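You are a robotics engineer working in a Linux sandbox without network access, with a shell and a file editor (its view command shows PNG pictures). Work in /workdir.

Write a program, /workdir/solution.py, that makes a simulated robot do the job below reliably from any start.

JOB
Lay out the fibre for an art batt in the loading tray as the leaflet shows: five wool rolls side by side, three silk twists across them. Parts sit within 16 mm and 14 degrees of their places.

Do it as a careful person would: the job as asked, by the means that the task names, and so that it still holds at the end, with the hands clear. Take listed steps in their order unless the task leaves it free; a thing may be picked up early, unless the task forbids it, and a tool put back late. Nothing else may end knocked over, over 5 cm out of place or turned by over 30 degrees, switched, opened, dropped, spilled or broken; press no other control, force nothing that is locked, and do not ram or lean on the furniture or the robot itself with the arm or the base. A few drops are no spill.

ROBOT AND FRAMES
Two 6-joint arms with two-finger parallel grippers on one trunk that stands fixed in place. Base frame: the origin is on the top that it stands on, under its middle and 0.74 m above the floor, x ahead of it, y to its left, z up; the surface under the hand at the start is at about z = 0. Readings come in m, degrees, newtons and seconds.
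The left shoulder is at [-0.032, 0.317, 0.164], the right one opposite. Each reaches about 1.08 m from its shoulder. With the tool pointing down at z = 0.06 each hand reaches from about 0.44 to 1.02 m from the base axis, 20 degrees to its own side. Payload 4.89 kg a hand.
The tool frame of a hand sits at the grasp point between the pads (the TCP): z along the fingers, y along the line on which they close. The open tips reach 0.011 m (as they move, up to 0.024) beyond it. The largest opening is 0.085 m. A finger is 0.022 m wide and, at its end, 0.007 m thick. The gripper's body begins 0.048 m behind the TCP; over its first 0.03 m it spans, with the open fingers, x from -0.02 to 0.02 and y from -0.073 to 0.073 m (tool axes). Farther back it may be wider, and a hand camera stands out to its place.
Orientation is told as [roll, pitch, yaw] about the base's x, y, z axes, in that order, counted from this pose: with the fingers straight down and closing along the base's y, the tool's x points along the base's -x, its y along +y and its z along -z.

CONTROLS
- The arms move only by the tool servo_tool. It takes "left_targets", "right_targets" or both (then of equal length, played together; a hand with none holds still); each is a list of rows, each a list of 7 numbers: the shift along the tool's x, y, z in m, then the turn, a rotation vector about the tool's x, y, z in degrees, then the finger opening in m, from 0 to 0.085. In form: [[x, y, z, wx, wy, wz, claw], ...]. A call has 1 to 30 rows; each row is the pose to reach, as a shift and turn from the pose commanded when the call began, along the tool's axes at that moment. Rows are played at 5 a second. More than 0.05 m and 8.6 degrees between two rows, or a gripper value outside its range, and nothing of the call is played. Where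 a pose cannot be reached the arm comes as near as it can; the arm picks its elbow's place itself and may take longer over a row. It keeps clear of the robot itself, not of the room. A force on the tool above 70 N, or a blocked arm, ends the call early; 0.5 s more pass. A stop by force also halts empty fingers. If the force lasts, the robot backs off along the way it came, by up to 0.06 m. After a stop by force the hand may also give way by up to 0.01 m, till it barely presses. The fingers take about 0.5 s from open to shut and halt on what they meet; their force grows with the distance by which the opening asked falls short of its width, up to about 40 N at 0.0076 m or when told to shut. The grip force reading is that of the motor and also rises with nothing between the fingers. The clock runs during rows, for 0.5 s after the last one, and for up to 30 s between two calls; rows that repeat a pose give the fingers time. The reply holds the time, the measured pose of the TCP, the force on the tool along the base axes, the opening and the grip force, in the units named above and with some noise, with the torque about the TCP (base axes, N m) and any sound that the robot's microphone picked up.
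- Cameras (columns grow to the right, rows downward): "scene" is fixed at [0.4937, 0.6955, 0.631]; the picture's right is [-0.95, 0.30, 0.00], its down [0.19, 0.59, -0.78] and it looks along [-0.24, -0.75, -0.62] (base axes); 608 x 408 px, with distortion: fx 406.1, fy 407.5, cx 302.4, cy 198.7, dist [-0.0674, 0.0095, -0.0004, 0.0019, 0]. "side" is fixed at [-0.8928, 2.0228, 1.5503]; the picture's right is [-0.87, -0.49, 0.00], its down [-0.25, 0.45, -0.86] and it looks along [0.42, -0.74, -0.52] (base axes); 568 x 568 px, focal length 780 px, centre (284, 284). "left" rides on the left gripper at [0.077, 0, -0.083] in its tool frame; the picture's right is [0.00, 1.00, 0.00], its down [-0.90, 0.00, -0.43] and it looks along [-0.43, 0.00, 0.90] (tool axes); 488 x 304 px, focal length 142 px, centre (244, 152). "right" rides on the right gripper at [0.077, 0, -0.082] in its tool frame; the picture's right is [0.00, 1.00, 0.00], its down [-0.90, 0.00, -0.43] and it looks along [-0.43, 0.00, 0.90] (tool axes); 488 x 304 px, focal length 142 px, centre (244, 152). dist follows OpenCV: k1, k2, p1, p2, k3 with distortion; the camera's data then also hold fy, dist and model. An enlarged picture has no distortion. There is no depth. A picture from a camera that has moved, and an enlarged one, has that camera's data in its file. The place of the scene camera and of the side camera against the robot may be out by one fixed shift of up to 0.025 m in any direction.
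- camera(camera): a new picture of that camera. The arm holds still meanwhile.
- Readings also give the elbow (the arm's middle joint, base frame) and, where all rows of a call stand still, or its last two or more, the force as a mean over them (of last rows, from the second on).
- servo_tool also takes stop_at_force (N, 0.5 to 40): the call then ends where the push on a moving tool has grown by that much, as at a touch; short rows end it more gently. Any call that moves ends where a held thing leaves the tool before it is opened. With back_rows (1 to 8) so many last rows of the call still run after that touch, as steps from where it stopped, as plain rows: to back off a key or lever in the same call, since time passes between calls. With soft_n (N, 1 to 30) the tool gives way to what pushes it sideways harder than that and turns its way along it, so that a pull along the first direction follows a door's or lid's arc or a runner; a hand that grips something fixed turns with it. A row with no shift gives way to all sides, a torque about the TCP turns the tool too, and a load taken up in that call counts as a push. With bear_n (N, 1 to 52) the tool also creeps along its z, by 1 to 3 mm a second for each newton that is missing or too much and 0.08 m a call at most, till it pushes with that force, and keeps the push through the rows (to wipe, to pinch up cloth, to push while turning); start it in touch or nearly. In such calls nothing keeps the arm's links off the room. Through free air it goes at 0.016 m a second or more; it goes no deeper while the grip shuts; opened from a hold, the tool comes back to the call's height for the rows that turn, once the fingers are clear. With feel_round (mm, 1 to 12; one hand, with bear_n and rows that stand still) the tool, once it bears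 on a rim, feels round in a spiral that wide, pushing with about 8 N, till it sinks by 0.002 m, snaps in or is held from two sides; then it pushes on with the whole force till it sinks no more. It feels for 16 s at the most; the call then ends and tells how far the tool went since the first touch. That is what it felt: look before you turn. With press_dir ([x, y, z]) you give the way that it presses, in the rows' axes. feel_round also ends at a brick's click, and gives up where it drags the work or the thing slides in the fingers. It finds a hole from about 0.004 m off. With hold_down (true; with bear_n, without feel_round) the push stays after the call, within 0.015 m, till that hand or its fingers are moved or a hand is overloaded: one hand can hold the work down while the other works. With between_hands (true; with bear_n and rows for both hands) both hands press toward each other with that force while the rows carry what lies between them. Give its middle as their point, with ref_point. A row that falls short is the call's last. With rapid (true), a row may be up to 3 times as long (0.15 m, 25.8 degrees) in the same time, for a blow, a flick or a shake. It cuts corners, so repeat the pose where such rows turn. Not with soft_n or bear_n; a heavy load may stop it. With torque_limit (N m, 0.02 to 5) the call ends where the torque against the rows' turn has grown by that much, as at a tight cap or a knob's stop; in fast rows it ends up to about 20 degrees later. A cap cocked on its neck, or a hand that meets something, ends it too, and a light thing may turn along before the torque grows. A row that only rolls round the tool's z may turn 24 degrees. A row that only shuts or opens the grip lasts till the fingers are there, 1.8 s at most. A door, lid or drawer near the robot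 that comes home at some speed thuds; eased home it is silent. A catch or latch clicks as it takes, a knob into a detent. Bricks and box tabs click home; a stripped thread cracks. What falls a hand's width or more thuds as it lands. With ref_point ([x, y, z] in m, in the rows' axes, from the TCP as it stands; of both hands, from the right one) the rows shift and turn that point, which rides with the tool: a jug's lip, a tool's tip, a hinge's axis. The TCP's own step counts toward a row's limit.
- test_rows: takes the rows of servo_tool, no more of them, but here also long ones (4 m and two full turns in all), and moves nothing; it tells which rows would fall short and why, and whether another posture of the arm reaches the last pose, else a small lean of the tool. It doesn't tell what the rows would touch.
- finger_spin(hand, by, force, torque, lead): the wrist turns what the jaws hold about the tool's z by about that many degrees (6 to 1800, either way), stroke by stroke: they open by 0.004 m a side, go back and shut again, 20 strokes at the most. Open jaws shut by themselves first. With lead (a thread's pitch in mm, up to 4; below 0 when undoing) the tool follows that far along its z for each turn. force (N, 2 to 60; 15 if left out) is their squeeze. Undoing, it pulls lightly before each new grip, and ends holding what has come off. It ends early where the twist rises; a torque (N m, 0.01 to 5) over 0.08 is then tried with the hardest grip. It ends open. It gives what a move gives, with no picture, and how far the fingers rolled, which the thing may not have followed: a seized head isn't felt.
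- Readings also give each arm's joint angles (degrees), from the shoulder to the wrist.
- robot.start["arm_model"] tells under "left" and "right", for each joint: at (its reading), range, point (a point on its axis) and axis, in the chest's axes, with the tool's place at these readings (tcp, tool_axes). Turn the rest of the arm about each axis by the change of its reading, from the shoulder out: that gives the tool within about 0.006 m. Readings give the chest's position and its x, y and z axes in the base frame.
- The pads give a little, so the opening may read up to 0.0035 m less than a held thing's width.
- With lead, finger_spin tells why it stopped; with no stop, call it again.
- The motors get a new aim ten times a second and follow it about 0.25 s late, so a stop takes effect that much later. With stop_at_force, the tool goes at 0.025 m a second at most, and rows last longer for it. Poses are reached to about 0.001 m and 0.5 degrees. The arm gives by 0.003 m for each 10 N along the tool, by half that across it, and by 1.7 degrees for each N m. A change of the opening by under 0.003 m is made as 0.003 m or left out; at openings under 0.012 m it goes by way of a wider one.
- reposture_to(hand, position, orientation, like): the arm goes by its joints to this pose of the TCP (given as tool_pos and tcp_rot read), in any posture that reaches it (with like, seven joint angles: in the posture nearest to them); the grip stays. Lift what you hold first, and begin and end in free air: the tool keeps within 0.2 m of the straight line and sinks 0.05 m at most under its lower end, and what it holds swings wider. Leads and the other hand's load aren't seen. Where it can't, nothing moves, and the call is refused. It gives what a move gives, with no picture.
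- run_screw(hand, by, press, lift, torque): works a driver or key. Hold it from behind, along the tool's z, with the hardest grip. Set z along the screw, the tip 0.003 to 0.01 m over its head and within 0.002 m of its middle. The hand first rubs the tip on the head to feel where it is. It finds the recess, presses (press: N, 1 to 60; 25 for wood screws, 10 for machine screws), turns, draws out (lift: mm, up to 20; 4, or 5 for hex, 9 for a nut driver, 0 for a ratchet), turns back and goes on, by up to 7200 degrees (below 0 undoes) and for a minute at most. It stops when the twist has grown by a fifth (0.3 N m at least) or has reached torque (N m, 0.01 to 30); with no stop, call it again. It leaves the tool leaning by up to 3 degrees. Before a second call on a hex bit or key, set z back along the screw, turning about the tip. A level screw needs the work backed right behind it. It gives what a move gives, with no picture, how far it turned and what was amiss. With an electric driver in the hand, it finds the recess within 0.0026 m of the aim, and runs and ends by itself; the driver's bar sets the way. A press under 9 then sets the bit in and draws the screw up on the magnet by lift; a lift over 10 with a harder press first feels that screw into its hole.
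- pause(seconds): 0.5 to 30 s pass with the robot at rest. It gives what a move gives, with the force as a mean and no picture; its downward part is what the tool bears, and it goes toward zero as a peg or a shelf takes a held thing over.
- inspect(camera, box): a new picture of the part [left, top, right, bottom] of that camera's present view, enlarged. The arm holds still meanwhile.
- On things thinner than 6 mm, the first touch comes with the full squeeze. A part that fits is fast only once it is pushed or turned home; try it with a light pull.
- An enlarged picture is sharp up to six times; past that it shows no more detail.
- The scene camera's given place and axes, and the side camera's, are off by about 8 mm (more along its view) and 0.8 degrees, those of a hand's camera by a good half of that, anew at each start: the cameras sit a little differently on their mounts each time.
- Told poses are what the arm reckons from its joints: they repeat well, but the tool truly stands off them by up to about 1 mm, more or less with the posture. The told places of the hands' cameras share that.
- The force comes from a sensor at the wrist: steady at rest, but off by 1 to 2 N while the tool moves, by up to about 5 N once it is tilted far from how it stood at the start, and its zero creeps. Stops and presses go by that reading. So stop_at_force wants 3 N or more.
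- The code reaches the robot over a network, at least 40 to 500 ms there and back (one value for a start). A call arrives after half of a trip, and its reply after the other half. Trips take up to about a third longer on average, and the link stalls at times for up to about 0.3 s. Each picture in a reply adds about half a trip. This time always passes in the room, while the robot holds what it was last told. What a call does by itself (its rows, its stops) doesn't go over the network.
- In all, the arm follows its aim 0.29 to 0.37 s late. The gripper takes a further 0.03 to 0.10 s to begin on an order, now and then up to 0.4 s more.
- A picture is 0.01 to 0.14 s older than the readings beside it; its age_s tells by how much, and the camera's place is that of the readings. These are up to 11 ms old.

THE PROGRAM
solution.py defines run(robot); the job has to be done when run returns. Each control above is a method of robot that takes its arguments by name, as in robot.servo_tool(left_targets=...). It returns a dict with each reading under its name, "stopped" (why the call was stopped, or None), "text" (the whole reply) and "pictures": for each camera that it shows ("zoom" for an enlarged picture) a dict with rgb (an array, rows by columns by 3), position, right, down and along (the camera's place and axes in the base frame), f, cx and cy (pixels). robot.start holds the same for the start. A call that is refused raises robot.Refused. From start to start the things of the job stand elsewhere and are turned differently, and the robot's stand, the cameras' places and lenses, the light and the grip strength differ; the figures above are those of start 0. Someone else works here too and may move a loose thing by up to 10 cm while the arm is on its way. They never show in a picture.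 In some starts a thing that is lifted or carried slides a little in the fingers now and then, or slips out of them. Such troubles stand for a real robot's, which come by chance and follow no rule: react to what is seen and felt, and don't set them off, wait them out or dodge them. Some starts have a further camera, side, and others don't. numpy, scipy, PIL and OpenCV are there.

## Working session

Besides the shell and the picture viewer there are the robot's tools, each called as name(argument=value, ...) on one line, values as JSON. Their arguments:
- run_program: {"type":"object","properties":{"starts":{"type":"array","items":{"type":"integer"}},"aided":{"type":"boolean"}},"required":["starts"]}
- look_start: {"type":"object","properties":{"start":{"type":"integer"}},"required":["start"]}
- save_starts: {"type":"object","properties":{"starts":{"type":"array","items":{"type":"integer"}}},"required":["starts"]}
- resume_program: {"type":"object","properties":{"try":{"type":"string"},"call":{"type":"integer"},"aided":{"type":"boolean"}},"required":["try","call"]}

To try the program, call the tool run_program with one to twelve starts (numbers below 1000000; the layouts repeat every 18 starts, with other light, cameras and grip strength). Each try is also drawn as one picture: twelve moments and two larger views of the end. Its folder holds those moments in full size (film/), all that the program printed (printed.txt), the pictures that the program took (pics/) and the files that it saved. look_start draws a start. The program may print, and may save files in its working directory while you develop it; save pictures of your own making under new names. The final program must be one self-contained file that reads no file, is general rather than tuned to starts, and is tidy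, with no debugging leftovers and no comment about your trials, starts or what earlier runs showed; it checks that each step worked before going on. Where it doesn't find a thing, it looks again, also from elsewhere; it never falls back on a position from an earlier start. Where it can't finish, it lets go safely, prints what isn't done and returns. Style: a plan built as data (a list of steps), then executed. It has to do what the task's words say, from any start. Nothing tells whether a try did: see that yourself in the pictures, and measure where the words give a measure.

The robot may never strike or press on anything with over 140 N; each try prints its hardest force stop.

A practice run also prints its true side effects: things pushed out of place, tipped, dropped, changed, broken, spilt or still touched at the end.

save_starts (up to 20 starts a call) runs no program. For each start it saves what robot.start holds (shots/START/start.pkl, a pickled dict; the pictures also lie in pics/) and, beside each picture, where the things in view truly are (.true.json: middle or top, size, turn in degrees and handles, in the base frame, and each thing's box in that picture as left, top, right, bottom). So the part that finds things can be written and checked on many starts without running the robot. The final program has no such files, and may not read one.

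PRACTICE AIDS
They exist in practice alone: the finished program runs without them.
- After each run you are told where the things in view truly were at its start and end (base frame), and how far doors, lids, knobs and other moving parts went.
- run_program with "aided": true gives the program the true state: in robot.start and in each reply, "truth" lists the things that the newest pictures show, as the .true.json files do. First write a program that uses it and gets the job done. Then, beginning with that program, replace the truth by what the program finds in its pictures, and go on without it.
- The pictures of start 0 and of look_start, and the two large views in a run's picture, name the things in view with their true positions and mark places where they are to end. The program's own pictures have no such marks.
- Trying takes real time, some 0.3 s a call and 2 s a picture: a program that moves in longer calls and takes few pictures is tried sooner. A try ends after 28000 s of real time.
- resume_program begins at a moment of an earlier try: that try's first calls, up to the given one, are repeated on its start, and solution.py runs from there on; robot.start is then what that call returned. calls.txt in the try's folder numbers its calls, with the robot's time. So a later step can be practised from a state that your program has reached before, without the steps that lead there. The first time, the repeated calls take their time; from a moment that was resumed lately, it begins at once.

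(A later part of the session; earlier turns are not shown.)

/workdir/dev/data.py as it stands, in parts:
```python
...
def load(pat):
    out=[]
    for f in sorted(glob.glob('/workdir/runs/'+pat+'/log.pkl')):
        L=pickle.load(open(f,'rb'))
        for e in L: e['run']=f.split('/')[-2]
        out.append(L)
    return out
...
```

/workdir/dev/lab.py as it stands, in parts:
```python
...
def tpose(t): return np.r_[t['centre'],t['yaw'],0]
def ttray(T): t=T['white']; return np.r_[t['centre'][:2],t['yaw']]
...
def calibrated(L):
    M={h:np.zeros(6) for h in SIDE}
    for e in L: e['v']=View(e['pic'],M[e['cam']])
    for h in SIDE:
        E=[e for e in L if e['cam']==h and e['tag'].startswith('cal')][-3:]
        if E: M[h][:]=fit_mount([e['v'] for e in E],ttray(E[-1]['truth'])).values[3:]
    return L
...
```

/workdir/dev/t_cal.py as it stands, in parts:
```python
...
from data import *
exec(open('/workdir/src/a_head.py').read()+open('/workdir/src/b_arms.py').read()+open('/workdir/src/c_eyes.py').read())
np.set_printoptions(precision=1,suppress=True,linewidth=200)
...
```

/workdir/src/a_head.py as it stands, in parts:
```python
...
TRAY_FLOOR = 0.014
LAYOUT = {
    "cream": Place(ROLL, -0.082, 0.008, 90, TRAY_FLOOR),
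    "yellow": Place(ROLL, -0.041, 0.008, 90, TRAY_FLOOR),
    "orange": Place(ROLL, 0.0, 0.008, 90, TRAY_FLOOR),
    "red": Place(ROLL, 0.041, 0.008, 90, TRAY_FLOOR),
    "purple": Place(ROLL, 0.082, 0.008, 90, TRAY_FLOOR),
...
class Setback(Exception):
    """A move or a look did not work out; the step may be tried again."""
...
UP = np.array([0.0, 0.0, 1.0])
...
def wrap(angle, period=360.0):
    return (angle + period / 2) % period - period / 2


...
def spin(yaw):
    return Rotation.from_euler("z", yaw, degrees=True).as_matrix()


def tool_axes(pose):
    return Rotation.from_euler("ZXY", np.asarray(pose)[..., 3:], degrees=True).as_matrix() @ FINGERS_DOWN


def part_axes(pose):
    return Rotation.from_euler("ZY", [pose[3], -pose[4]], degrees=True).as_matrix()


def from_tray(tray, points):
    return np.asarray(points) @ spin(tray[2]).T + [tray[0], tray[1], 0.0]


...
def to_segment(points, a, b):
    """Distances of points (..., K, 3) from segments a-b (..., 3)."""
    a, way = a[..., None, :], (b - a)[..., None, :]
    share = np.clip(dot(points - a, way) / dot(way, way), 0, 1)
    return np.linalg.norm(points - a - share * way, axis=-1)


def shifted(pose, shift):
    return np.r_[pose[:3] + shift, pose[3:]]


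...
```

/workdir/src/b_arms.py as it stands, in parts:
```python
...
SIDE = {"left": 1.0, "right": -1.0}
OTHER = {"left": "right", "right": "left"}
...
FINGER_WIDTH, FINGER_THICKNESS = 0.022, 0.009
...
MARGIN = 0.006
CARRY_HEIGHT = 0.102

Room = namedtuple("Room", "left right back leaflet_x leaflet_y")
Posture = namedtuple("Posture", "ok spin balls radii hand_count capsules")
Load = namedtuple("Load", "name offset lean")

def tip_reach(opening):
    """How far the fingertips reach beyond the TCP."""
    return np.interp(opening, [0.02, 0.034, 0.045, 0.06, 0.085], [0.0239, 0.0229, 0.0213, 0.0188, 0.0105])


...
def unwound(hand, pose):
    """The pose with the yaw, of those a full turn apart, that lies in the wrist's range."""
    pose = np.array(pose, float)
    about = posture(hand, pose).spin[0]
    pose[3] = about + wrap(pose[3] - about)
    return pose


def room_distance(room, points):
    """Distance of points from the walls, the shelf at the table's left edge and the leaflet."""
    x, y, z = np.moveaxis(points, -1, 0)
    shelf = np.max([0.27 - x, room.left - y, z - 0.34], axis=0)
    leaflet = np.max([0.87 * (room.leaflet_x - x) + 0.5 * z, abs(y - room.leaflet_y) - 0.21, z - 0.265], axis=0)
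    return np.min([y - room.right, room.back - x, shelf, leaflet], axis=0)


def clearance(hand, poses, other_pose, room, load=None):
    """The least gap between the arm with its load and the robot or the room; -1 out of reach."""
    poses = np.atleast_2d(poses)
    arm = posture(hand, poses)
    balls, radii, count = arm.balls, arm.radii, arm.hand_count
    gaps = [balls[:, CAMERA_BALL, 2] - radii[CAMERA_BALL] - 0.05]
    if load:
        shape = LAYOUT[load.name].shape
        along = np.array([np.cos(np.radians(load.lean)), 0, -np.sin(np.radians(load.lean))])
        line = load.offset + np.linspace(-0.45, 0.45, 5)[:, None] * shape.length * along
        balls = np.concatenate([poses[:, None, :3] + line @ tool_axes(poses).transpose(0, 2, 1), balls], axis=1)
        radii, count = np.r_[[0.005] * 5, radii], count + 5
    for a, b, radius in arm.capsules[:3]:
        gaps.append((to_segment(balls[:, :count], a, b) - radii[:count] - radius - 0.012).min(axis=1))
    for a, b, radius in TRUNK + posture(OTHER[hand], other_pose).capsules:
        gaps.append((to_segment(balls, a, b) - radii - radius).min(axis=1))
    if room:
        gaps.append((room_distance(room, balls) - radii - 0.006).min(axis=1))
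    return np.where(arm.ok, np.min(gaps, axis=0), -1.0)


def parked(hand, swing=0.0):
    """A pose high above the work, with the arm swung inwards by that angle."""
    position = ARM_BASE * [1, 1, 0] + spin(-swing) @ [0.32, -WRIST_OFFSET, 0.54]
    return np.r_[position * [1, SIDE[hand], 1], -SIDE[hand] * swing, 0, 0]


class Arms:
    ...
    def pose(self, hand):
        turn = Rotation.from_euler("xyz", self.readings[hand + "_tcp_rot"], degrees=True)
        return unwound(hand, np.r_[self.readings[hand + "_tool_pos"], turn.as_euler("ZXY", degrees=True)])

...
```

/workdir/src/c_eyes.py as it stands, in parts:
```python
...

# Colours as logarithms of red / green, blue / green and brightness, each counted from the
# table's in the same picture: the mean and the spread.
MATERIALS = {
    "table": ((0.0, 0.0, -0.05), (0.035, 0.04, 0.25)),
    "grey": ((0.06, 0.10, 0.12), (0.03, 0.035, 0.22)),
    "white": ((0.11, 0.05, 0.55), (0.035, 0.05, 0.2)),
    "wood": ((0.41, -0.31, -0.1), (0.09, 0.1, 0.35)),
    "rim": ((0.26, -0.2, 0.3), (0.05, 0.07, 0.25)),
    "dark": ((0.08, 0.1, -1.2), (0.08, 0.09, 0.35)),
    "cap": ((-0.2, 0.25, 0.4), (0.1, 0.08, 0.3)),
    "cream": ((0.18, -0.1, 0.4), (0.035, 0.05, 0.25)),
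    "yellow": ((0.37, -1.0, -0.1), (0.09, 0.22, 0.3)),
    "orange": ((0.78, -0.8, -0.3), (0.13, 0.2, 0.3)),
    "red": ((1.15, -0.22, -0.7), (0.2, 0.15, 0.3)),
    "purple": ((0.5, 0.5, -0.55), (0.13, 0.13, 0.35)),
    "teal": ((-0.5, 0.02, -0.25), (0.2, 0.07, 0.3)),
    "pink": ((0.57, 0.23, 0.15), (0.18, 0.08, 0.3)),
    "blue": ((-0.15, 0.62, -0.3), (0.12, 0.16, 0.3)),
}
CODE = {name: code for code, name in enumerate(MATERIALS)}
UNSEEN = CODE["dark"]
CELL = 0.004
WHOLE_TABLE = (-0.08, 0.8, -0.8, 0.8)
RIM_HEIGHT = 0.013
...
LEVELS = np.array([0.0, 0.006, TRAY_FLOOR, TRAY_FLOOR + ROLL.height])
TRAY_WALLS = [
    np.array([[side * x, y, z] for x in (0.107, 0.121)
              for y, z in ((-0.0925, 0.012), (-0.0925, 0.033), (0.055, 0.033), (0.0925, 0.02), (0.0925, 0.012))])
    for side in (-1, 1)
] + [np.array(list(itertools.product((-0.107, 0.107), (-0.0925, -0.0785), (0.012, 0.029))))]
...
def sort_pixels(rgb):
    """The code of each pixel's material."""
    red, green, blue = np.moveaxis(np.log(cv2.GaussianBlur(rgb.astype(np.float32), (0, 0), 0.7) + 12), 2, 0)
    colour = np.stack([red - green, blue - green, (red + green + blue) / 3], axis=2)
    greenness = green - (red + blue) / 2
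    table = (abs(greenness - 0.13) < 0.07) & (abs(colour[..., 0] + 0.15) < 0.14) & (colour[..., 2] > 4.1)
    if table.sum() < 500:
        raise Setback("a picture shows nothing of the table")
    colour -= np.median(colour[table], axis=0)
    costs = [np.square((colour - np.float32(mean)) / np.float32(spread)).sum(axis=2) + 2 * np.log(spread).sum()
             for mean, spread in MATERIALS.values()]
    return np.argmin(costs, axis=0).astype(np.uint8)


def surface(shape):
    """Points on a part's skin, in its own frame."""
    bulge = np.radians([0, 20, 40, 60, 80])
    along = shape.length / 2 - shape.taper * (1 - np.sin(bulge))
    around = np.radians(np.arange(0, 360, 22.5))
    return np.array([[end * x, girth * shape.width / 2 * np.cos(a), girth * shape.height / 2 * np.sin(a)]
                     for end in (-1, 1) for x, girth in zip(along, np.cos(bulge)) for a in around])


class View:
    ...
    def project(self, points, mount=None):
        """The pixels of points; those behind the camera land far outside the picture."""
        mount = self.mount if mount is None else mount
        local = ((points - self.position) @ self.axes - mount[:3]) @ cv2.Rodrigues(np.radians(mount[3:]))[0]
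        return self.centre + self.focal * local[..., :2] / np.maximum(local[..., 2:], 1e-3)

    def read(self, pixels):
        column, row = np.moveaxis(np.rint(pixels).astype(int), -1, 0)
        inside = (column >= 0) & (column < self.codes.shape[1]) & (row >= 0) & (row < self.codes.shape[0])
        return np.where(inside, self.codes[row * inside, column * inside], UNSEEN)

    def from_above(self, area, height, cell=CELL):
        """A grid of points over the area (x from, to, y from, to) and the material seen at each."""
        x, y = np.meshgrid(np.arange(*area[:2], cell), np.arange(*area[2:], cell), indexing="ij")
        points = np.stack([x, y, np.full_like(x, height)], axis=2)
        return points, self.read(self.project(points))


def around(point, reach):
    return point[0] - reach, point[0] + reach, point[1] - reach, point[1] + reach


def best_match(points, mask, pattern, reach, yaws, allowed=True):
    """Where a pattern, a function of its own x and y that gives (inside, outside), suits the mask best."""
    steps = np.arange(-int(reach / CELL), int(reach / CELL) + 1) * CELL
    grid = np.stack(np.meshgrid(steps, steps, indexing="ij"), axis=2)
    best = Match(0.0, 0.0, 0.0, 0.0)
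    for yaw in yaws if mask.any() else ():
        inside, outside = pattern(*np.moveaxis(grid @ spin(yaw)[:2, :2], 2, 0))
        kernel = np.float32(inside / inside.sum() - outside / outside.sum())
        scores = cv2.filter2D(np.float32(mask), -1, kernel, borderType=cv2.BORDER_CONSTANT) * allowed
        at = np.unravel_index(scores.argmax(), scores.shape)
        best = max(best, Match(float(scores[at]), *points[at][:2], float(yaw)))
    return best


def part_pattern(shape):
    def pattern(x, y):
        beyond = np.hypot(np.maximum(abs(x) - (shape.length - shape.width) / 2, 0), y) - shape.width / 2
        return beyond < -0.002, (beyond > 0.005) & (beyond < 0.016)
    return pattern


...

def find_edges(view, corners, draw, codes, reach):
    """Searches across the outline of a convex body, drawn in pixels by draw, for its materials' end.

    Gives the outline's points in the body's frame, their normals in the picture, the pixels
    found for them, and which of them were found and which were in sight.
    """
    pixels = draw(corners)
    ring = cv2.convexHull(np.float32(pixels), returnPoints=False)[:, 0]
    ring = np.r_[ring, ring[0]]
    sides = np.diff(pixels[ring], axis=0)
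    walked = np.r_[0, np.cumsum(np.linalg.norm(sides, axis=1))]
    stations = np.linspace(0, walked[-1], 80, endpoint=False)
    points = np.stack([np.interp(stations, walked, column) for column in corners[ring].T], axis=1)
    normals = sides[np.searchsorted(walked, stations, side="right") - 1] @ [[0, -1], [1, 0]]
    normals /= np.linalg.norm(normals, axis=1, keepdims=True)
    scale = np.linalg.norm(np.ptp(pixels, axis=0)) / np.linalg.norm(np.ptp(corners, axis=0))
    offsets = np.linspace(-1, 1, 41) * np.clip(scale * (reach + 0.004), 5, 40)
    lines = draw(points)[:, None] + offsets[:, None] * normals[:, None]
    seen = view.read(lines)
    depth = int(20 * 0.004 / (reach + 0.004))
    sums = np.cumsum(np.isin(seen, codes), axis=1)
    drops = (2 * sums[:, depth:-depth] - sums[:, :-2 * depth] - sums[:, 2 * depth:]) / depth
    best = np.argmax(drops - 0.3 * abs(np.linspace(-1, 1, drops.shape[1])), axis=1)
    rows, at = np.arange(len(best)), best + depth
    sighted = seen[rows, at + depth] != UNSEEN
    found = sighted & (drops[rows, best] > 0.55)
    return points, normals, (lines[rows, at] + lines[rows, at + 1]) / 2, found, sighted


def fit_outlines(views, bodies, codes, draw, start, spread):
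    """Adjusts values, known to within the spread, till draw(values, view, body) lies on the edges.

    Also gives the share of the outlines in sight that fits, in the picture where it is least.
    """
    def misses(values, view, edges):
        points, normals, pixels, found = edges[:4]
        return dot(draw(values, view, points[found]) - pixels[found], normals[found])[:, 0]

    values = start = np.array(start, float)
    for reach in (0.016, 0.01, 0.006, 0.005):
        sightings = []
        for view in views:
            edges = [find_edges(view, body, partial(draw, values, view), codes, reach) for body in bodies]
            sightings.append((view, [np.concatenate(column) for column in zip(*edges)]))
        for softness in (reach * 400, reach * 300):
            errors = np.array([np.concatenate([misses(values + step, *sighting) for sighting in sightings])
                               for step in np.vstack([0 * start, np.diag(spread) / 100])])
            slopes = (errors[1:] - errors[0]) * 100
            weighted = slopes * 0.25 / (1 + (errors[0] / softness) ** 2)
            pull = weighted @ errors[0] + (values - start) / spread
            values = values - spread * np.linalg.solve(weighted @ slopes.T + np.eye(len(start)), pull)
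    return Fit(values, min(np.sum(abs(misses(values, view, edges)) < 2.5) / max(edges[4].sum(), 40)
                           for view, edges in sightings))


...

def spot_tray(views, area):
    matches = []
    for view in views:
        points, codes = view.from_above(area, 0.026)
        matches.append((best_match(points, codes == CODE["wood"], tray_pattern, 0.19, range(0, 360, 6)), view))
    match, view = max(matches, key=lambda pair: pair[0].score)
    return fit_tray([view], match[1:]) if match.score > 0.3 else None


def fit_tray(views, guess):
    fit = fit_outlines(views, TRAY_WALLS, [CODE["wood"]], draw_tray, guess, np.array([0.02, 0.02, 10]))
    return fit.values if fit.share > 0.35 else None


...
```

View /workdir/pics/m.png

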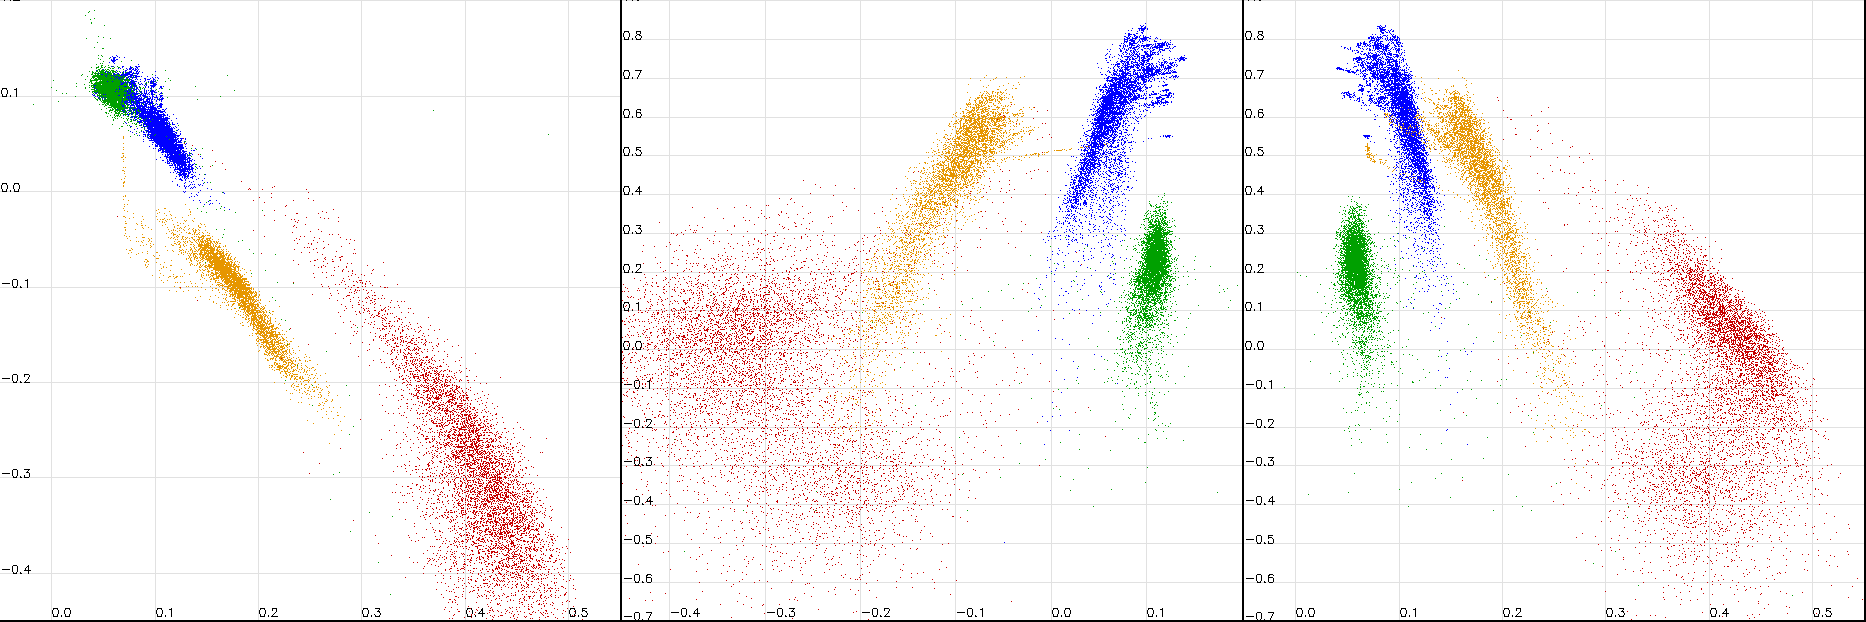

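```bash
cd /workdir && python - <<'E'
s=open('src/c_eyes.py').read()
a=s.index('# Colours as'); b=s.index('CODE = ')
s=s[:a]+'''# Colours as logarithms of red / green, blue / green and brightness, each counted from the
# table's in the same picture: the mean, the spread, and how much shade warms the hue.
MATERIALS = {
    "table": ((0.0, 0.0, -0.05), (0.035, 0.04, 0.25), 0.0),
    "grey": ((0.06, 0.1, 0.1), (0.025, 0.03, 0.22), 0.3),
    "white": ((0.11, 0.055, 0.5), (0.025, 0.035, 0.25), 0.7),
    "wood": ((0.41, -0.3, -0.15), (0.07, 0.11, 0.33), 0.0),
    "rim": ((0.29, -0.21, 0.3), (0.035, 0.06, 0.25), 0.7),
    "dark": ((0.08, 0.1, -1.2), (0.08, 0.09, 0.35), 0.0),
    "cap": ((-0.2, 0.25, 0.4), (0.1, 0.08, 0.3), 0.0),
    "cream": ((0.19, -0.125, 0.33), (0.03, 0.04, 0.3), 1.0),
    "yellow": ((0.37, -1.0, -0.1), (0.09, 0.22, 0.3), 0.0),
    "orange": ((0.78, -0.8, -0.3), (0.13, 0.2, 0.3), 0.0),
    "red": ((1.15, -0.22, -0.7), (0.2, 0.15, 0.3), 0.0),
    "purple": ((0.5, 0.5, -0.55), (0.13, 0.13, 0.35), 0.0),
    "teal": ((-0.5, 0.02, -0.25), (0.2, 0.07, 0.3), 0.0),
    "pink": ((0.57, 0.23, 0.15), (0.18, 0.08, 0.3), 0.0),
    "blue": ((-0.15, 0.62, -0.3), (0.12, 0.16, 0.3), 0.0),
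}
'''+s[b:]
s=s.replace('UNSEEN = CODE["dark"]\n','UNSEEN = CODE["dark"]\nPART_CODES = [CODE[name] for name in LAYOUT]\n')
a=s.index('    colour -= np.median'); b=s.index('def surface')
s=s[:a]+'''    colour -= np.median(colour[table], axis=0)
    trust = np.where(rgb[..., 0] > 250, 0.1, 1).astype(np.float32)
    costs = []
    for mean, spread, warming in MATERIALS.values():
        redness, blueness, light = np.moveaxis(colour - np.float32(mean), 2, 0)
        costs.append(trust * ((redness + 0.13 * warming * light) / spread[0]) ** 2 + (light / spread[2]) ** 2
                     + ((blueness - 0.2 * warming * light) / spread[1]) ** 2 + 2 * np.log(spread).sum())
    return np.argmin(costs, axis=0).astype(np.uint8)


'''+s[b:]
s=s.replace("def find_edges(view, corners, draw, codes, reach):","def find_edges(view, corners, draw, material, reach):").replace("for its materials' end","for its material's end")
s=s.replace("np.cumsum(np.isin(seen, codes), axis=1)","np.cumsum(seen == CODE[material], axis=1)")
s=s.replace('''    sighted = seen[rows, at + depth] != UNSEEN
    found = sighted & (drops[rows, best] > 0.55)
''','''    found = (drops[rows, best] > 0.55) & (seen[rows, at + depth] != UNSEEN)
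    sighted = found | ((seen[:, 20 + depth] != UNSEEN) & ~np.isin(seen[:, 20 - depth], PART_CODES + [UNSEEN]))
''')
s=s.replace("bodies, codes, draw","bodies, material, draw").replace("view), codes, reach)","view), material, reach)").replace('[CODE["wood"]]','"wood"')
a=s.index('def spot_tray')
s=s[:a]+'''def best_of(views, material, area, height, pattern, reach, yaws, room=None):
    """The best match of a pattern in any of the pictures, and that picture."""
    matches = []
    for view in views:
        points, codes = view.from_above(area, height)
        mask = np.isin(codes, [CODE[name] for name in material.split()])
        if room:
            mask &= on_open_table(room, view.position, points)
        matches.append((best_match(points, mask, pattern, reach, yaws), view))
    return max(matches, key=lambda pair: pair[0].score)


def on_open_table(room, eye, points):
    """Which points lie over the table and are not hidden from the eye by the leaflet."""
    def ahead(p):
        return room.leaflet_x + LEAFLET_LEAN * p[..., 2] - p[..., 0]

    x, y = points[..., 0], points[..., 1]
    share = ahead(eye) / np.maximum(ahead(eye) - ahead(points), 1e-6)
    hidden = (share < 1) & (abs(eye[1] + share * (y - eye[1]) - room.leaflet_y) < LEAFLET_WIDTH / 2 + 0.01)
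    return (y > room.right) & (y < room.left) & (x < room.back) & ~hidden


def measure_room(views):
    """The table's edges and the leaflet's foot, from pictures that cover the table."""
    grids = [view.from_above(WHOLE_TABLE, 0.0) for view in views]
    table = np.any([codes == CODE["table"] for _, codes in grids], axis=0)
    _, patches, stats, _ = cv2.connectedComponentsWithStats(
        cv2.morphologyEx(np.uint8(table), cv2.MORPH_OPEN, np.ones((5, 5))))
    x, y = grids[0][0][np.isin(patches, 1 + np.flatnonzero(stats[1:, cv2.CC_STAT_AREA] > 600))][:, :2].T
    foot, _ = best_of(views, "white cream", (0.25, *WHOLE_TABLE[1:]), 0.004, leaflet_pattern, 0.26, (-4, 0, 4))
    if foot.score < 0.35:
        raise Setback("the leaflet is not in sight")
    return Room(np.percentile(y, 99.7), np.percentile(y, 0.3), np.percentile(x, 99.9), foot.x, foot.y)


def find_tray(views, area, room):
    match, view = best_of(views, "wood", area, 0.026, tray_pattern, 0.19, range(0, 360, 6), room)
    return fit_tray([view], match[1:]) if match.score > 0.3 else None


def fit_tray(views, guess):
    fit = fit_outlines(views, TRAY_WALLS, "wood", draw_tray, guess, np.array([0.02, 0.02, 10]))
    return fit.values if fit.share > 0.4 else None


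def fit_mount(views, tray):
    """The tray's pose and the camera's mount that agree with pictures from different sides."""
    spread = np.array([0.02, 0.02, 10, 0.005, 0.005, 0.008, 0.5, 0.5, 0.5])
    return fit_outlines(views, TRAY_WALLS, "wood", draw_tray, np.r_[tray, 0, 0, 0, 0, 0, 0], spread)


def spot_part(views, name, area, height, room):
    """A rough pose of the part from the picture that shows it best, or None."""
    pattern = part_pattern(LAYOUT[name].shape)
    match, _ = best_of(views, name, area, height, pattern, 0.104, range(0, 180, 6), room)
    return np.array([match.x, match.y, height, match.yaw, 0.0]) if match.score > 0.3 else None


def fit_part(views, name, guess):
    """The part's pose from pictures taken side by side; set level where it lies on a known height."""
    shape = LAYOUT[name].shape
    fit = fit_outlines(views, [surface(shape)], name, draw_part, guess, np.array([0.02, 0.02, 0.02, 10, 10]))
    heights = LEVELS + shape.height / 2
    level = heights[np.argmin(abs(heights - fit.values[2]))]
    if abs(fit.values[2] - level) < 0.004 and abs(fit.values[4]) < 3:
        flat = np.r_[fit.values[:2], level, fit.values[3], 0]
        fit = fit_outlines(views, [surface(shape)], name, draw_part, flat, np.array([0.02, 0.02, 1e-5, 10, 1e-3]))
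    return fit.values if fit.share > 0.5 else None


def fit_held(view, tool, load):
    """The pose of the held part in the tool's frame, or None."""
    def draw(pose, view, points):
        return view.project(tool[:3] + (pose[:3] + points @ part_axes(pose).T) @ tool_axes(tool).T)

    def cover(pose):
        return (view.read(draw(pose, view, line)) == CODE[load.name]) @ np.where(abs(share) < 0.5, 1, -1)

    shape = LAYOUT[load.name].shape
    share = np.linspace(-0.64, 0.64, 65)
    line = share[:, None] * [shape.length, 0, 0]
    slides = sorted(np.arange(-0.06, 0.061, 0.005), key=abs)
    guess = max((load.pose + np.r_[part_axes(load.pose)[:, 0] * slide, 0, 0] for slide in slides), key=cover)
    fit = fit_outlines([view], [surface(shape)], load.name, draw, guess, np.array([0.02, 0.001, 0.004, 1, 10]))
    return fit.values if fit.share > 0.5 else None


def find_rims(view, part):
    """Points on top of the fibre trays' rims near a part."""
    points, codes = view.from_above(around(part, 0.11), RIM_HEIGHT, cell=0.001)
    rims = np.uint8(np.isin(codes, [CODE["rim"], CODE["wood"]]))
    return points[cv2.morphologyEx(rims, cv2.MORPH_OPEN, np.ones((3, 3))) > 0]


'''
s=s.replace("def best_match(points, mask, pattern, reach, yaws, allowed=True):","def best_match(points, mask, pattern, reach, yaws):").replace(" * allowed\n","\n")
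open('src/c_eyes.py','w').write(s)
s=open('src/b_arms.py').read()
s=s.replace('Load = namedtuple("Load", "name offset lean")','Load = namedtuple("Load", "name pose")')
s=s.replace('CARRY_HEIGHT = 0.102\n','CARRY_HEIGHT = 0.102\nLEAFLET_WIDTH, LEAFLET_HEIGHT, LEAFLET_LEAN = 0.42, 0.265, 0.57\n')
s=s.replace('''    leaflet = np.max([0.87 * (room.leaflet_x - x) + 0.5 * z, abs(y - room.leaflet_y) - 0.21, z - 0.265], axis=0)
''','''    leaflet = np.max([(room.leaflet_x + LEAFLET_LEAN * z - x) / np.hypot(1, LEAFLET_LEAN),
                      abs(y - room.leaflet_y) - LEAFLET_WIDTH / 2, z - LEAFLET_HEIGHT], axis=0)
''')
s=s.replace('''        shape = LAYOUT[load.name].shape
        along = np.array([np.cos(np.radians(load.lean)), 0, -np.sin(np.radians(load.lean))])
        line = load.offset + np.linspace(-0.45, 0.45, 5)[:, None] * shape.length * along
''','''        line = np.linspace(*ends(load.name, load.pose), 5)
''')
open('src/b_arms.py','w').write(s)
s=open('src/a_head.py').read()
s=s.replace('''def from_tray(''','''def ends(name, pose):
    """The ends of a part's core, which lies half its width under its skin."""
    shape = LAYOUT[name].shape
    return pose[:3] + np.outer([-1, 1], part_axes(pose)[:, 0]) * (shape.length - shape.width) / 2


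def from_tray(''')
open('src/a_head.py','w').write(s)
E
cat > dev/t_sur.py <<'E'
from lab import *
D=load(sys.argv[1]); err=[]
for L in D:
    calibrated(L); V=[e['v'] for e in L if e['tag'].startswith('survey')][:4]; T=[e for e in L if e['tag'].startswith('survey')][:4][-1]['truth']
    t0=time.time(); room=measure_room(V); lf=T['art']['centre']
    o=[]
    for n in LAYOUT:
        sh=LAYOUT[n].shape
        m,_=best_of(V,n,WHOLE_TABLE,.006+sh.height/2,part_pattern(sh),.104,range(0,180,6),room)
        t=T[n]; o.append('%s %.2f %2.0f %2.0f'%(n[:2],m.score,1e3*np.hypot(m.x-t['centre'][0],m.y-t['centre'][1]),abs(wrap(m.yaw-t['yaw'],180))))
    print(L[0]['run'][-2:],'%.3f %.3f %.3f'%room[:3],'leaf %3.0f %3.0f'%((room[3]-lf[0]+.0965)*1e3,(room[4]-lf[1])*1e3),'|'.join(o),'%.1f'%(time.time()-t0))
E
cd dev && python t_sur.py '007_*'
```

```text
18 0.576 -0.680 0.744 leaf  -1  -9 cr 0.98  4  0|ye 1.00  1  0|or 1.00  4  1|re 1.00  4  1|pu 1.00  3  0|te 1.00  3  1|pi 0.99  2  1|bl 0.99  0  3 3.5
19 0.572 -0.688 0.752 leaf   3  15 cr 0.98  1  1|ye 0.98  4  3|or 1.00  4  0|re 1.00  6  1|pu 0.99  3  0|te 0.96  4  4|pi 1.00  4  1|bl 0.96  1  2 3.4
20 0.676 -0.584 0.748 leaf   4  11 cr 1.00  4  2|ye 0.97  3  1|or 0.99  1  2|re 1.00  1  1|pu 1.00  1  2|te 1.00  4  0|pi 1.00  1  1|bl 0.99  3  2 3.3
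21 0.576 -0.676 0.748 leaf 195 357 cr 1.00  4  2|ye 1.00  0  0|or 1.00  2  0|re 0.98  3  0|pu 1.00  1  0|te 1.00  1  1|pi 0.98  3  3|bl 0.99  2  1 3.8
22 0.572 -0.684 0.752 leaf   3  15 cr 0.97  6  1|ye 0.99  2  3|or 1.00  4  0|re 0.99  3  3|pu 0.99  3  0|te 1.00  4  1|pi 0.99  8  2|bl 1.00  6  1 3.6
23 0.568 -0.692 0.752 leaf   5  27 cr 0.94  9  3|ye 0.99  5  4|or 0.99  1  0|re 1.00  2  1|pu 1.00  4  0|te 1.00  4  2|pi 1.00  2  1|bl 1.00  2  2 3.7
24 0.632 -0.632 0.700 leaf   1  13 cr 0.98  3  0|ye 0.99  2  3|or 1.00  2  0|re 1.00  3  4|pu 1.00  2  3|te 1.00  1  2|pi 0.97  3  0|bl 1.00  4  2 3.8
25 0.576 -0.680 0.748 leaf   1  14 cr 1.00  3  2|ye 0.99  4  1|or 1.00  4  0|re 1.00  1  2|pu 1.00  1  0|te 1.00  4  0|pi 0.99  1  3|bl 0.96  2  2 4.0
26 0.620 -0.636 0.744 leaf 194 -345 cr 0.98  4  0|ye 1.00  2  0|or 0.98  5  2|re 1.00  3  0|pu 0.99  4  0|te 1.00  4  2|pi 1.00  2  1|bl 1.00  3  2 4.1
27 0.672 -0.588 0.748 leaf  -0  -5 cr 0.93  1  2|ye 0.99  2  1|or 1.00  1  2|re 1.00  1  1|pu 1.00  1  2|te 1.00  4  0|pi 1.00  1  1|bl 1.00  5  0 4.0
28 0.572 -0.680 0.748 leaf   3  -3 cr 0.96  4  0|ye 0.98  4  3|or 1.00  2  0|re 1.00  4  1|pu 1.00  1  0|te 0.98  7  2|pi 1.00  3  1|bl 1.00  3  1 4.0
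29 0.720 -0.532 0.752 leaf  -1 -42 cr 0.98  3  2|ye 1.00  1  2|or 1.00  1  2|re 1.00  3  3|pu 1.00  4  2|te 0.99  2  4|pi 0.99  3  1|bl 1.00  2  2 3.6
```

```bash
cd /workdir && python - <<'E'
s=open('src/c_eyes.py').read()
a=s.index('def measure_room'); b=s.index('def find_tray')
s=s[:a]+'''def measure_room(views):
    """The table's edges and the leaflet's foot, from pictures that cover the table."""
    points = views[0].from_above(WHOLE_TABLE, 0.003)[0]
    codes = np.array([view.read(view.project(points)) for view in views])
    table = cv2.morphologyEx(np.uint8((codes == CODE["table"]).any(axis=0)), cv2.MORPH_OPEN, np.ones((5, 5)))
    _, patches, stats, _ = cv2.connectedComponentsWithStats(table)
    x, y, _ = points[np.isin(patches, 1 + np.flatnonzero(stats[1:, cv2.CC_STAT_AREA] > 600))].T
    if not len(x):
        raise Setback("the table is not in sight")
    back = np.percentile(x, 99.9)
    paper = np.isin(codes, [CODE["white"], CODE["cream"]]).sum(axis=0) / np.maximum((codes != UNSEEN).sum(axis=0), 1)
    foot = best_match(points, paper * (points[..., 0] < back - 0.06), leaflet_pattern, 0.26, range(-12, 13, 3))
    if foot.score < 0.3:
        raise Setback("the leaflet is not in sight")
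    return Room(np.percentile(y, 99.7), np.percentile(y, 0.3), back - 0.01, foot.x, foot.y)


'''+s[b:]
s=s.replace('''        mask = np.isin(codes, [CODE[name] for name in material.split()])
        if room:
            mask &= on_open_table(room, view.position, points)
''','''        mask = (codes == CODE[material]) & on_open_table(room, view.position, points)
''').replace("reach, yaws, room=None):","reach, yaws, room):")
open('src/c_eyes.py','w').write(s)
E
cd dev && python t_sur.py '007_*' | cut -c1-36; cd ..
cat > src/d_grasp.py <<'E'
# ------------------------------------------------------------------------------- the grasps

SQUEEZE = 0.006
LEANS = (0, -10, 10, -20, 20, -30, 30, -40, 40)
OFFSETS = (0.0, -0.015, 0.015, -0.03, 0.03, -0.045, 0.045)

# "gaps" are the free widths beside the part, on the tool's +y and -y side.
Grasp = namedtuple("Grasp", "cost hand pose opening load gaps")


def place_of(name, tray):
    place = LAYOUT[name]
    middle = from_tray(tray, [place.x, place.y, place.rest + place.shape.height / 2])
    return np.r_[middle, tray[2] + place.turn, 0]


def apart(name, pose, other_name, other_pose):
    """The gap between two parts as seen from above; below zero where they overlap."""
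    flat = np.array([1.0, 1.0, 0.0])
    distance = to_segment(np.linspace(*ends(name, pose) * flat, 15), *ends(other_name, other_pose) * flat).min()
    return distance - (LAYOUT[name].shape.width + LAYOUT[other_name].shape.width) / 2


def top_points(name, pose):
    """Points along a part's back and flanks."""
    shape = LAYOUT[name].shape
    along = np.linspace(-0.5, 0.5, 41) * shape.length
    girth = np.sqrt(1 - np.maximum(1 - (shape.length / 2 - abs(along)) / shape.taper, 0) ** 2)
    points = [np.c_[along, girth * shape.width / 2 * np.cos(a), girth * shape.height / 2 * np.sin(a)]
              for a in np.radians(np.arange(0, 181, 30))]
    return pose[:3] + np.vstack(points) @ part_axes(pose).T


def wall_points(tray):
    """Points on top of the loading tray's walls and along the lip of its floor."""
    x, y = (grid.ravel() for grid in np.meshgrid(np.linspace(-0.121, 0.121, 70), np.linspace(-0.0925, 0.0925, 54)))
    z = np.select([abs(x) > 0.106, y < -0.078], [np.interp(y, [0.055, 0.0925], [0.034, 0.02]), 0.03], TRAY_FLOOR)
    return from_tray(tray, np.c_[x, y, z][(z > TRAY_FLOOR) | (y > 0.088)])


def side_gaps(shape, point, yaw, obstacles):
    """The free width for a finger on each side of a part, at a point of its axis."""
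    x, y, z = ((obstacles - point) @ spin(yaw)).T
    in_the_way = (abs(x) < FINGER_WIDTH / 2 + 0.006) & (z > -shape.sink - 0.001)
    return np.array([np.min(side * y[in_the_way & (side * y > 0)], initial=0.06) - shape.width / 2 for side in (1, -1)])


def holding_pose(load, goal, yaw, pitch):
    """The tool pose of that yaw and pitch that brings the middle of the load to the goal."""
    pose = np.array([0, 0, 0, yaw, 0, pitch], float)
    return shifted(pose, goal[:3] - tool_axes(pose) @ load.pose[:3])


def lifted(pose, leaning):
    """The pose at the carrying height, straight up or back along a leaning tool."""
    way = -tool_axes(pose)[:, 2] if leaning else UP
    return shifted(pose, way * max(CARRY_HEIGHT - pose[2], 0.03) / way[2])


def grasps_for(name, part, obstacles, hand):
    """Ways to take a part across its width, each costed by how far it is from the plainest."""
    shape = LAYOUT[name].shape
    for flip, offset in itertools.product((1, -1), OFFSETS):
        yaw, slope = part[3] + 90 * (1 - flip), flip * part[4]
        point = part[:3] + offset * part_axes([0, 0, 0, yaw, slope])[:, 0]
        gaps = side_gaps(shape, point, yaw, obstacles)
        slack = np.clip(gaps - FINGER_THICKNESS - 0.002, 0.0015, 0.01)
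        centre = point + spin(yaw)[:, 1] * (slack[0] - slack[1]) / 2
        crowding = np.interp(gaps, [0, 0.008, 0.013, 0.021], [14, 9, 2, 0]).sum()
        for lean, roll in itertools.product(LEANS, (0, -8, 8)):
            pose = np.array([0, 0, 0, yaw, roll, lean - slope], float)
            axes = tool_axes(pose)
            corner = (FINGER_WIDTH * abs(axes[2, 0]) * 0.9 + (shape.width + slack.sum()) * abs(axes[2, 1]) * 0.7) / 2
            beyond = tip_reach(shape.width) - (shape.sink - corner) / -axes[2, 2]
            pose[:3] = centre - beyond * axes[:, 2]
            held = np.r_[(part[:3] - point) @ axes * [1, 0, 1] + [0, 0, beyond], 0, lean]
            cost = crowding + abs(lean) / 10 + abs(offset) / 0.015 + abs(roll) * 0.8
            yield Grasp(cost, hand, pose, shape.width + slack.sum(), Load(name, held), gaps)


def setting_down(hand, load, goal, other_pose, room, near_yaw):
    """The pose in which to set the load down at the goal, as level as there is room for, or None."""
    for share in (1.0, 0.75, 0.5, 0.25, 0.0):
        poses = [unwound(hand, holding_pose(load, goal, goal[3] + turn, share * load.pose[4])) for turn in (0, 180)]
        gaps = [clearance(hand, [pose, lifted(pose, False)], other_pose, room, load).min() for pose in poses]
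        gap, pose = max(zip(gaps, poses), key=lambda pair: min(pair[0], 0.03) - abs(pair[1][3] - near_yaw) * 2e-5)
        if gap > MARGIN:
            return pose
    return None


def choose_grasp(name, part, obstacles, goal, room, hands, rejected):
    """The cheapest grasp for which the arm has room both at the part and at the goal."""
    ranked = []
    for hand in hands:
        grasps = [grasp for grasp in grasps_for(name, part, obstacles, hand) if kind_of(grasp) not in rejected]
        gap = partial(clearance, hand, other_pose=parked(OTHER[hand]), room=room)
        over = np.maximum(*[gap([lifted(grasp.pose, leaning) for grasp in grasps]) for leaning in (False, True)])
        gaps = np.minimum(gap([grasp.pose for grasp in grasps]), over)
        extra = np.interp(gaps, [MARGIN, 0.02, 0.04], [8, 2, 0]) + np.interp(SIDE[hand] * part[1], [-0.3, 0.1], [3, 0])
        ranked += [grasp._replace(cost=grasp.cost + more) for grasp, more, free in zip(grasps, extra, gaps)
                   if free > MARGIN]
    for grasp in sorted(ranked, key=lambda grasp: grasp.cost)[:200]:
        if setting_down(grasp.hand, grasp.load, goal, parked(OTHER[grasp.hand]), room, 0.0) is not None:
            return grasp._replace(pose=unwound(grasp.hand, grasp.pose))
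    raise Setback(f"no hand has room to take the {name} part")


def kind_of(grasp):
    """What sets a grasp apart for the arm: the hand, the quarter that it faces and its lean."""
    return grasp.hand, round(wrap(grasp.pose[3]) / 90) % 4, round(grasp.load.pose[4])


E
cat > dev/t_plan.py <<'E'
from lab import *
import json
exec(open('/workdir/src/d_grasp.py').read())
np.set_printoptions(precision=3)
def truth(k):
    T={}
    for f in glob.glob(f'/workdir/shots/{k}/pics/*.true.json'):
        T.update({t['name'].split()[0]:t for t in json.load(open(f))['things']})
    return T
def rims(T):
    P=[np.zeros((0,3))]
    for k in('first','second'):
        if k in T:
            t=T[k]; x,y=[g.ravel() for g in np.meshgrid(np.linspace(-.13,.13,80),np.linspace(-.17,.17,100))]
            m=(abs(x)>.123)|(abs(y)>.163); P.append(from_tray(np.r_[t['centre'][:2],t['yaw']],np.c_[x,y,0*x+.013][m]))
    return np.vstack(P)
if __name__=='__main__':
  for k in range(18):
    T=truth(k); tray=ttray(T); lf=T['art']['centre'] if 'art' in T else [.59,0]; room=Room(.575,-.53,.69,lf[0]-.0965,lf[1]); o=[]; t0=time.time()
    P={n:tpose(T[n]) for n in LAYOUT if n in T}
    for n in list(P):
        p=P.pop(n); ob=np.vstack([rims(T),wall_points(tray)]+[top_points(m,q) for m,q in P.items()])
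        try:
            g=choose_grasp(n,p,ob,place_of(n,tray),room,SIDE,set())
            if g.cost>1.5: o.append('%s c%.1f %s off%.0f lean%.0f roll%.0f gaps%s clr%.0f'%(n,g.cost,g.hand[0],g.load.pose[0]*1e3,g.load.pose[4],g.pose[4],(g.gaps*1e3).astype(int),1e3*clearance(g.hand,g.pose,parked(OTHER[g.hand]),room)[0]))
        except Setback as e: o.append(str(e))
    print(k,' | '.join(o),'%.1fs'%(time.time()-t0))
E
cd dev && python t_plan.py
```

```text
18 0.572 -0.680 0.730 leaf   1  -1 c
19 0.568 -0.684 0.738 leaf   5  -1 c
20 0.672 -0.580 0.734 leaf   6  11 c
21 0.572 -0.676 0.734 leaf   5  17 c
22 0.568 -0.680 0.738 leaf   5  -9 c
23 0.568 -0.684 0.738 leaf   3   3 c
24 0.628 -0.628 0.686 leaf   3   1 c
25 0.572 -0.676 0.734 leaf   3  -6 c
26 0.616 -0.632 0.730 leaf   4  -9 c
27 0.668 -0.580 0.734 leaf   2  -1 c
28 0.568 -0.676 0.734 leaf   1  -7 c
29 0.716 -0.528 0.738 leaf   1   6 c
0 red c15.6 l off-42 lean-20 roll0 gaps[43 43] clr7 | teal c3.2 l off0 lean0 roll0 gaps[49 23] clr59 | pink c2.0 l off0 lean20 roll0 gaps[49 49] clr55 | blue c3.7 l off0 lean0 roll0 gaps[32 49] clr39 0.8s
1 red c4.0 l off0 lean-10 roll0 gaps[43 43] clr41 | teal c3.0 l off0 lean0 roll0 gaps[49 49] clr59 | pink c2.0 l off0 lean20 roll0 gaps[49 49] clr54 | blue c28.0 r off34 lean40 roll8 gaps[49  3] clr32 0.8s
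2 orange c6.0 l off0 lean-20 roll0 gaps[43 43] clr15 | purple c1.8 l off0 lean10 roll0 gaps[43 43] clr32 | teal c2.8 l off0 lean0 roll0 gaps[49 43] clr59 | pink c12.1 l off34 lean40 roll0 gaps[49 49] clr13 | blue c4.0 r off0 lean40 roll0 gaps[29 49] clr60 0.7s
3 no hand has room to take the red part | teal c3.0 l off0 lean0 roll0 gaps[49 44] clr59 | pink c3.8 l off0 lean-20 roll0 gaps[49 49] clr22 | blue c3.9 l off0 lean0 roll0 gaps[49 32] clr36 0.8s
4 red c6.8 l off0 lean20 roll0 gaps[43 43] clr22 | teal c3.1 l off0 lean0 roll0 gaps[49 43] clr59 | blue c12.8 l off-30 lean0 roll0 gaps[49 34] clr7 0.8s
5 no hand has room to take the red part | teal c3.3 l off0 lean0 roll0 gaps[49 43] clr58 | pink c3.0 l off0 lean30 roll0 gaps[49 49] clr56 | blue c12.6 l off-30 lean0 roll0 gaps[49 34] clr8 0.8s
6 red c3.0 l off0 lean0 roll0 gaps[43 43] clr65 | purple c3.1 l off0 lean30 roll0 gaps[43 43] clr39 | teal c3.0 l off0 lean0 roll0 gaps[49 49] clr59 | pink c2.0 l off0 lean20 roll0 gaps[49 49] clr47 | blue c4.0 r off0 lean40 roll0 gaps[49 49] clr51 0.8s
7 red c3.0 r off0 lean30 roll0 gaps[43 43] clr43 | teal c3.0 l off0 lean0 roll0 gaps[49 49] clr59 | blue c6.8 l off-30 lean0 roll0 gaps[49 19] clr30 0.8s
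8 orange c2.8 l off0 lean10 roll0 gaps[43 43] clr22 | red c3.2 l off0 lean0 roll0 gaps[43 43] clr65 | teal c1.8 r off0 lean10 roll0 gaps[44 49] clr32 | pink c3.0 l off0 lean30 roll0 gaps[49 49] clr48 | blue c4.4 l off0 lean0 roll0 gaps[49 32] clr49 0.8s
9 orange c3.1 l off0 lean-10 roll0 gaps[43 43] clr20 | red c2.0 r off0 lean20 roll0 gaps[43 43] clr43 | teal c2.9 l off0 lean0 roll0 gaps[49 44] clr59 | pink c4.0 l off0 lean40 roll0 gaps[49 49] clr50 | blue c4.0 r off0 lean40 roll0 gaps[32 49] clr63 0.8s
10 red c4.0 r off0 lean40 roll0 gaps[43 43] clr40 | teal c3.0 l off0 lean0 roll0 gaps[49 49] clr59 | pink c3.4 l off0 lean30 roll0 gaps[49 49] clr36 | blue c7.1 r off34 lean40 roll0 gaps[35 49] clr49 0.8s
11 no hand has room to take the orange part | purple c1.9 l off0 lean0 roll0 gaps[43 43] clr21 | teal c2.7 l off0 lean0 roll0 gaps[49 44] clr59 | pink c8.7 r off30 lean-10 roll0 gaps[18 49] clr20 | blue c4.0 r off0 lean40 roll0 gaps[32 49] clr68 0.8s
12 orange c5.2 r off0 lean20 roll0 gaps[43 43] clr38 | teal c1.9 r off0 lean0 roll0 gaps[49 44] clr21 | pink c5.0 l off11 lean40 roll0 gaps[49 49] clr40 | blue c4.0 r off0 lean40 roll0 gaps[31 49] clr62 0.7s
13 orange c5.0 r off0 lean20 roll0 gaps[43 43] clr50 | pink c7.0 l off34 lean40 roll0 gaps[49 49] clr42 | no hand has room to take the blue part 0.7s
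14 red c3.1 r off0 lean30 roll0 gaps[43 43] clr39 | teal c3.0 l off0 lean0 roll0 gaps[49 43] clr52 | pink c3.0 l off0 lean30 roll0 gaps[49 49] clr54 | blue c14.7 l off-15 lean0 roll-8 gaps[49 33] clr16 0.8s
15 yellow c4.7 r off45 lean0 roll0 gaps[43 43] clr23 | orange c5.8 l off14 lean20 roll0 gaps[43 43] clr18 | red c2.6 r off0 lean10 roll0 gaps[43 43] clr24 | pink c5.2 l off0 lean40 roll0 gaps[49 17] clr36 | blue c4.7 r off0 lean40 roll0 gaps[49 49] clr46 0.8s
16 orange c4.0 l off0 lean-20 roll0 gaps[43 43] clr20 | teal c3.0 l off0 lean0 roll0 gaps[49 48] clr59 | pink c3.5 l off0 lean30 roll0 gaps[49 49] clr35 | blue c12.4 l off34 lean40 roll0 gaps[28 49] clr27 0.8s
17 no hand has room to take the orange part | purple c2.0 l off15 lean0 roll0 gaps[43 43] clr30 | teal c2.6 l off0 lean0 roll0 gaps[49 43] clr59 | pink c9.2 l off34 lean40 roll0 gaps[49 17] clr27 | blue c4.0 r off0 lean40 roll0 gaps[32 49] clr68 0.8s
```

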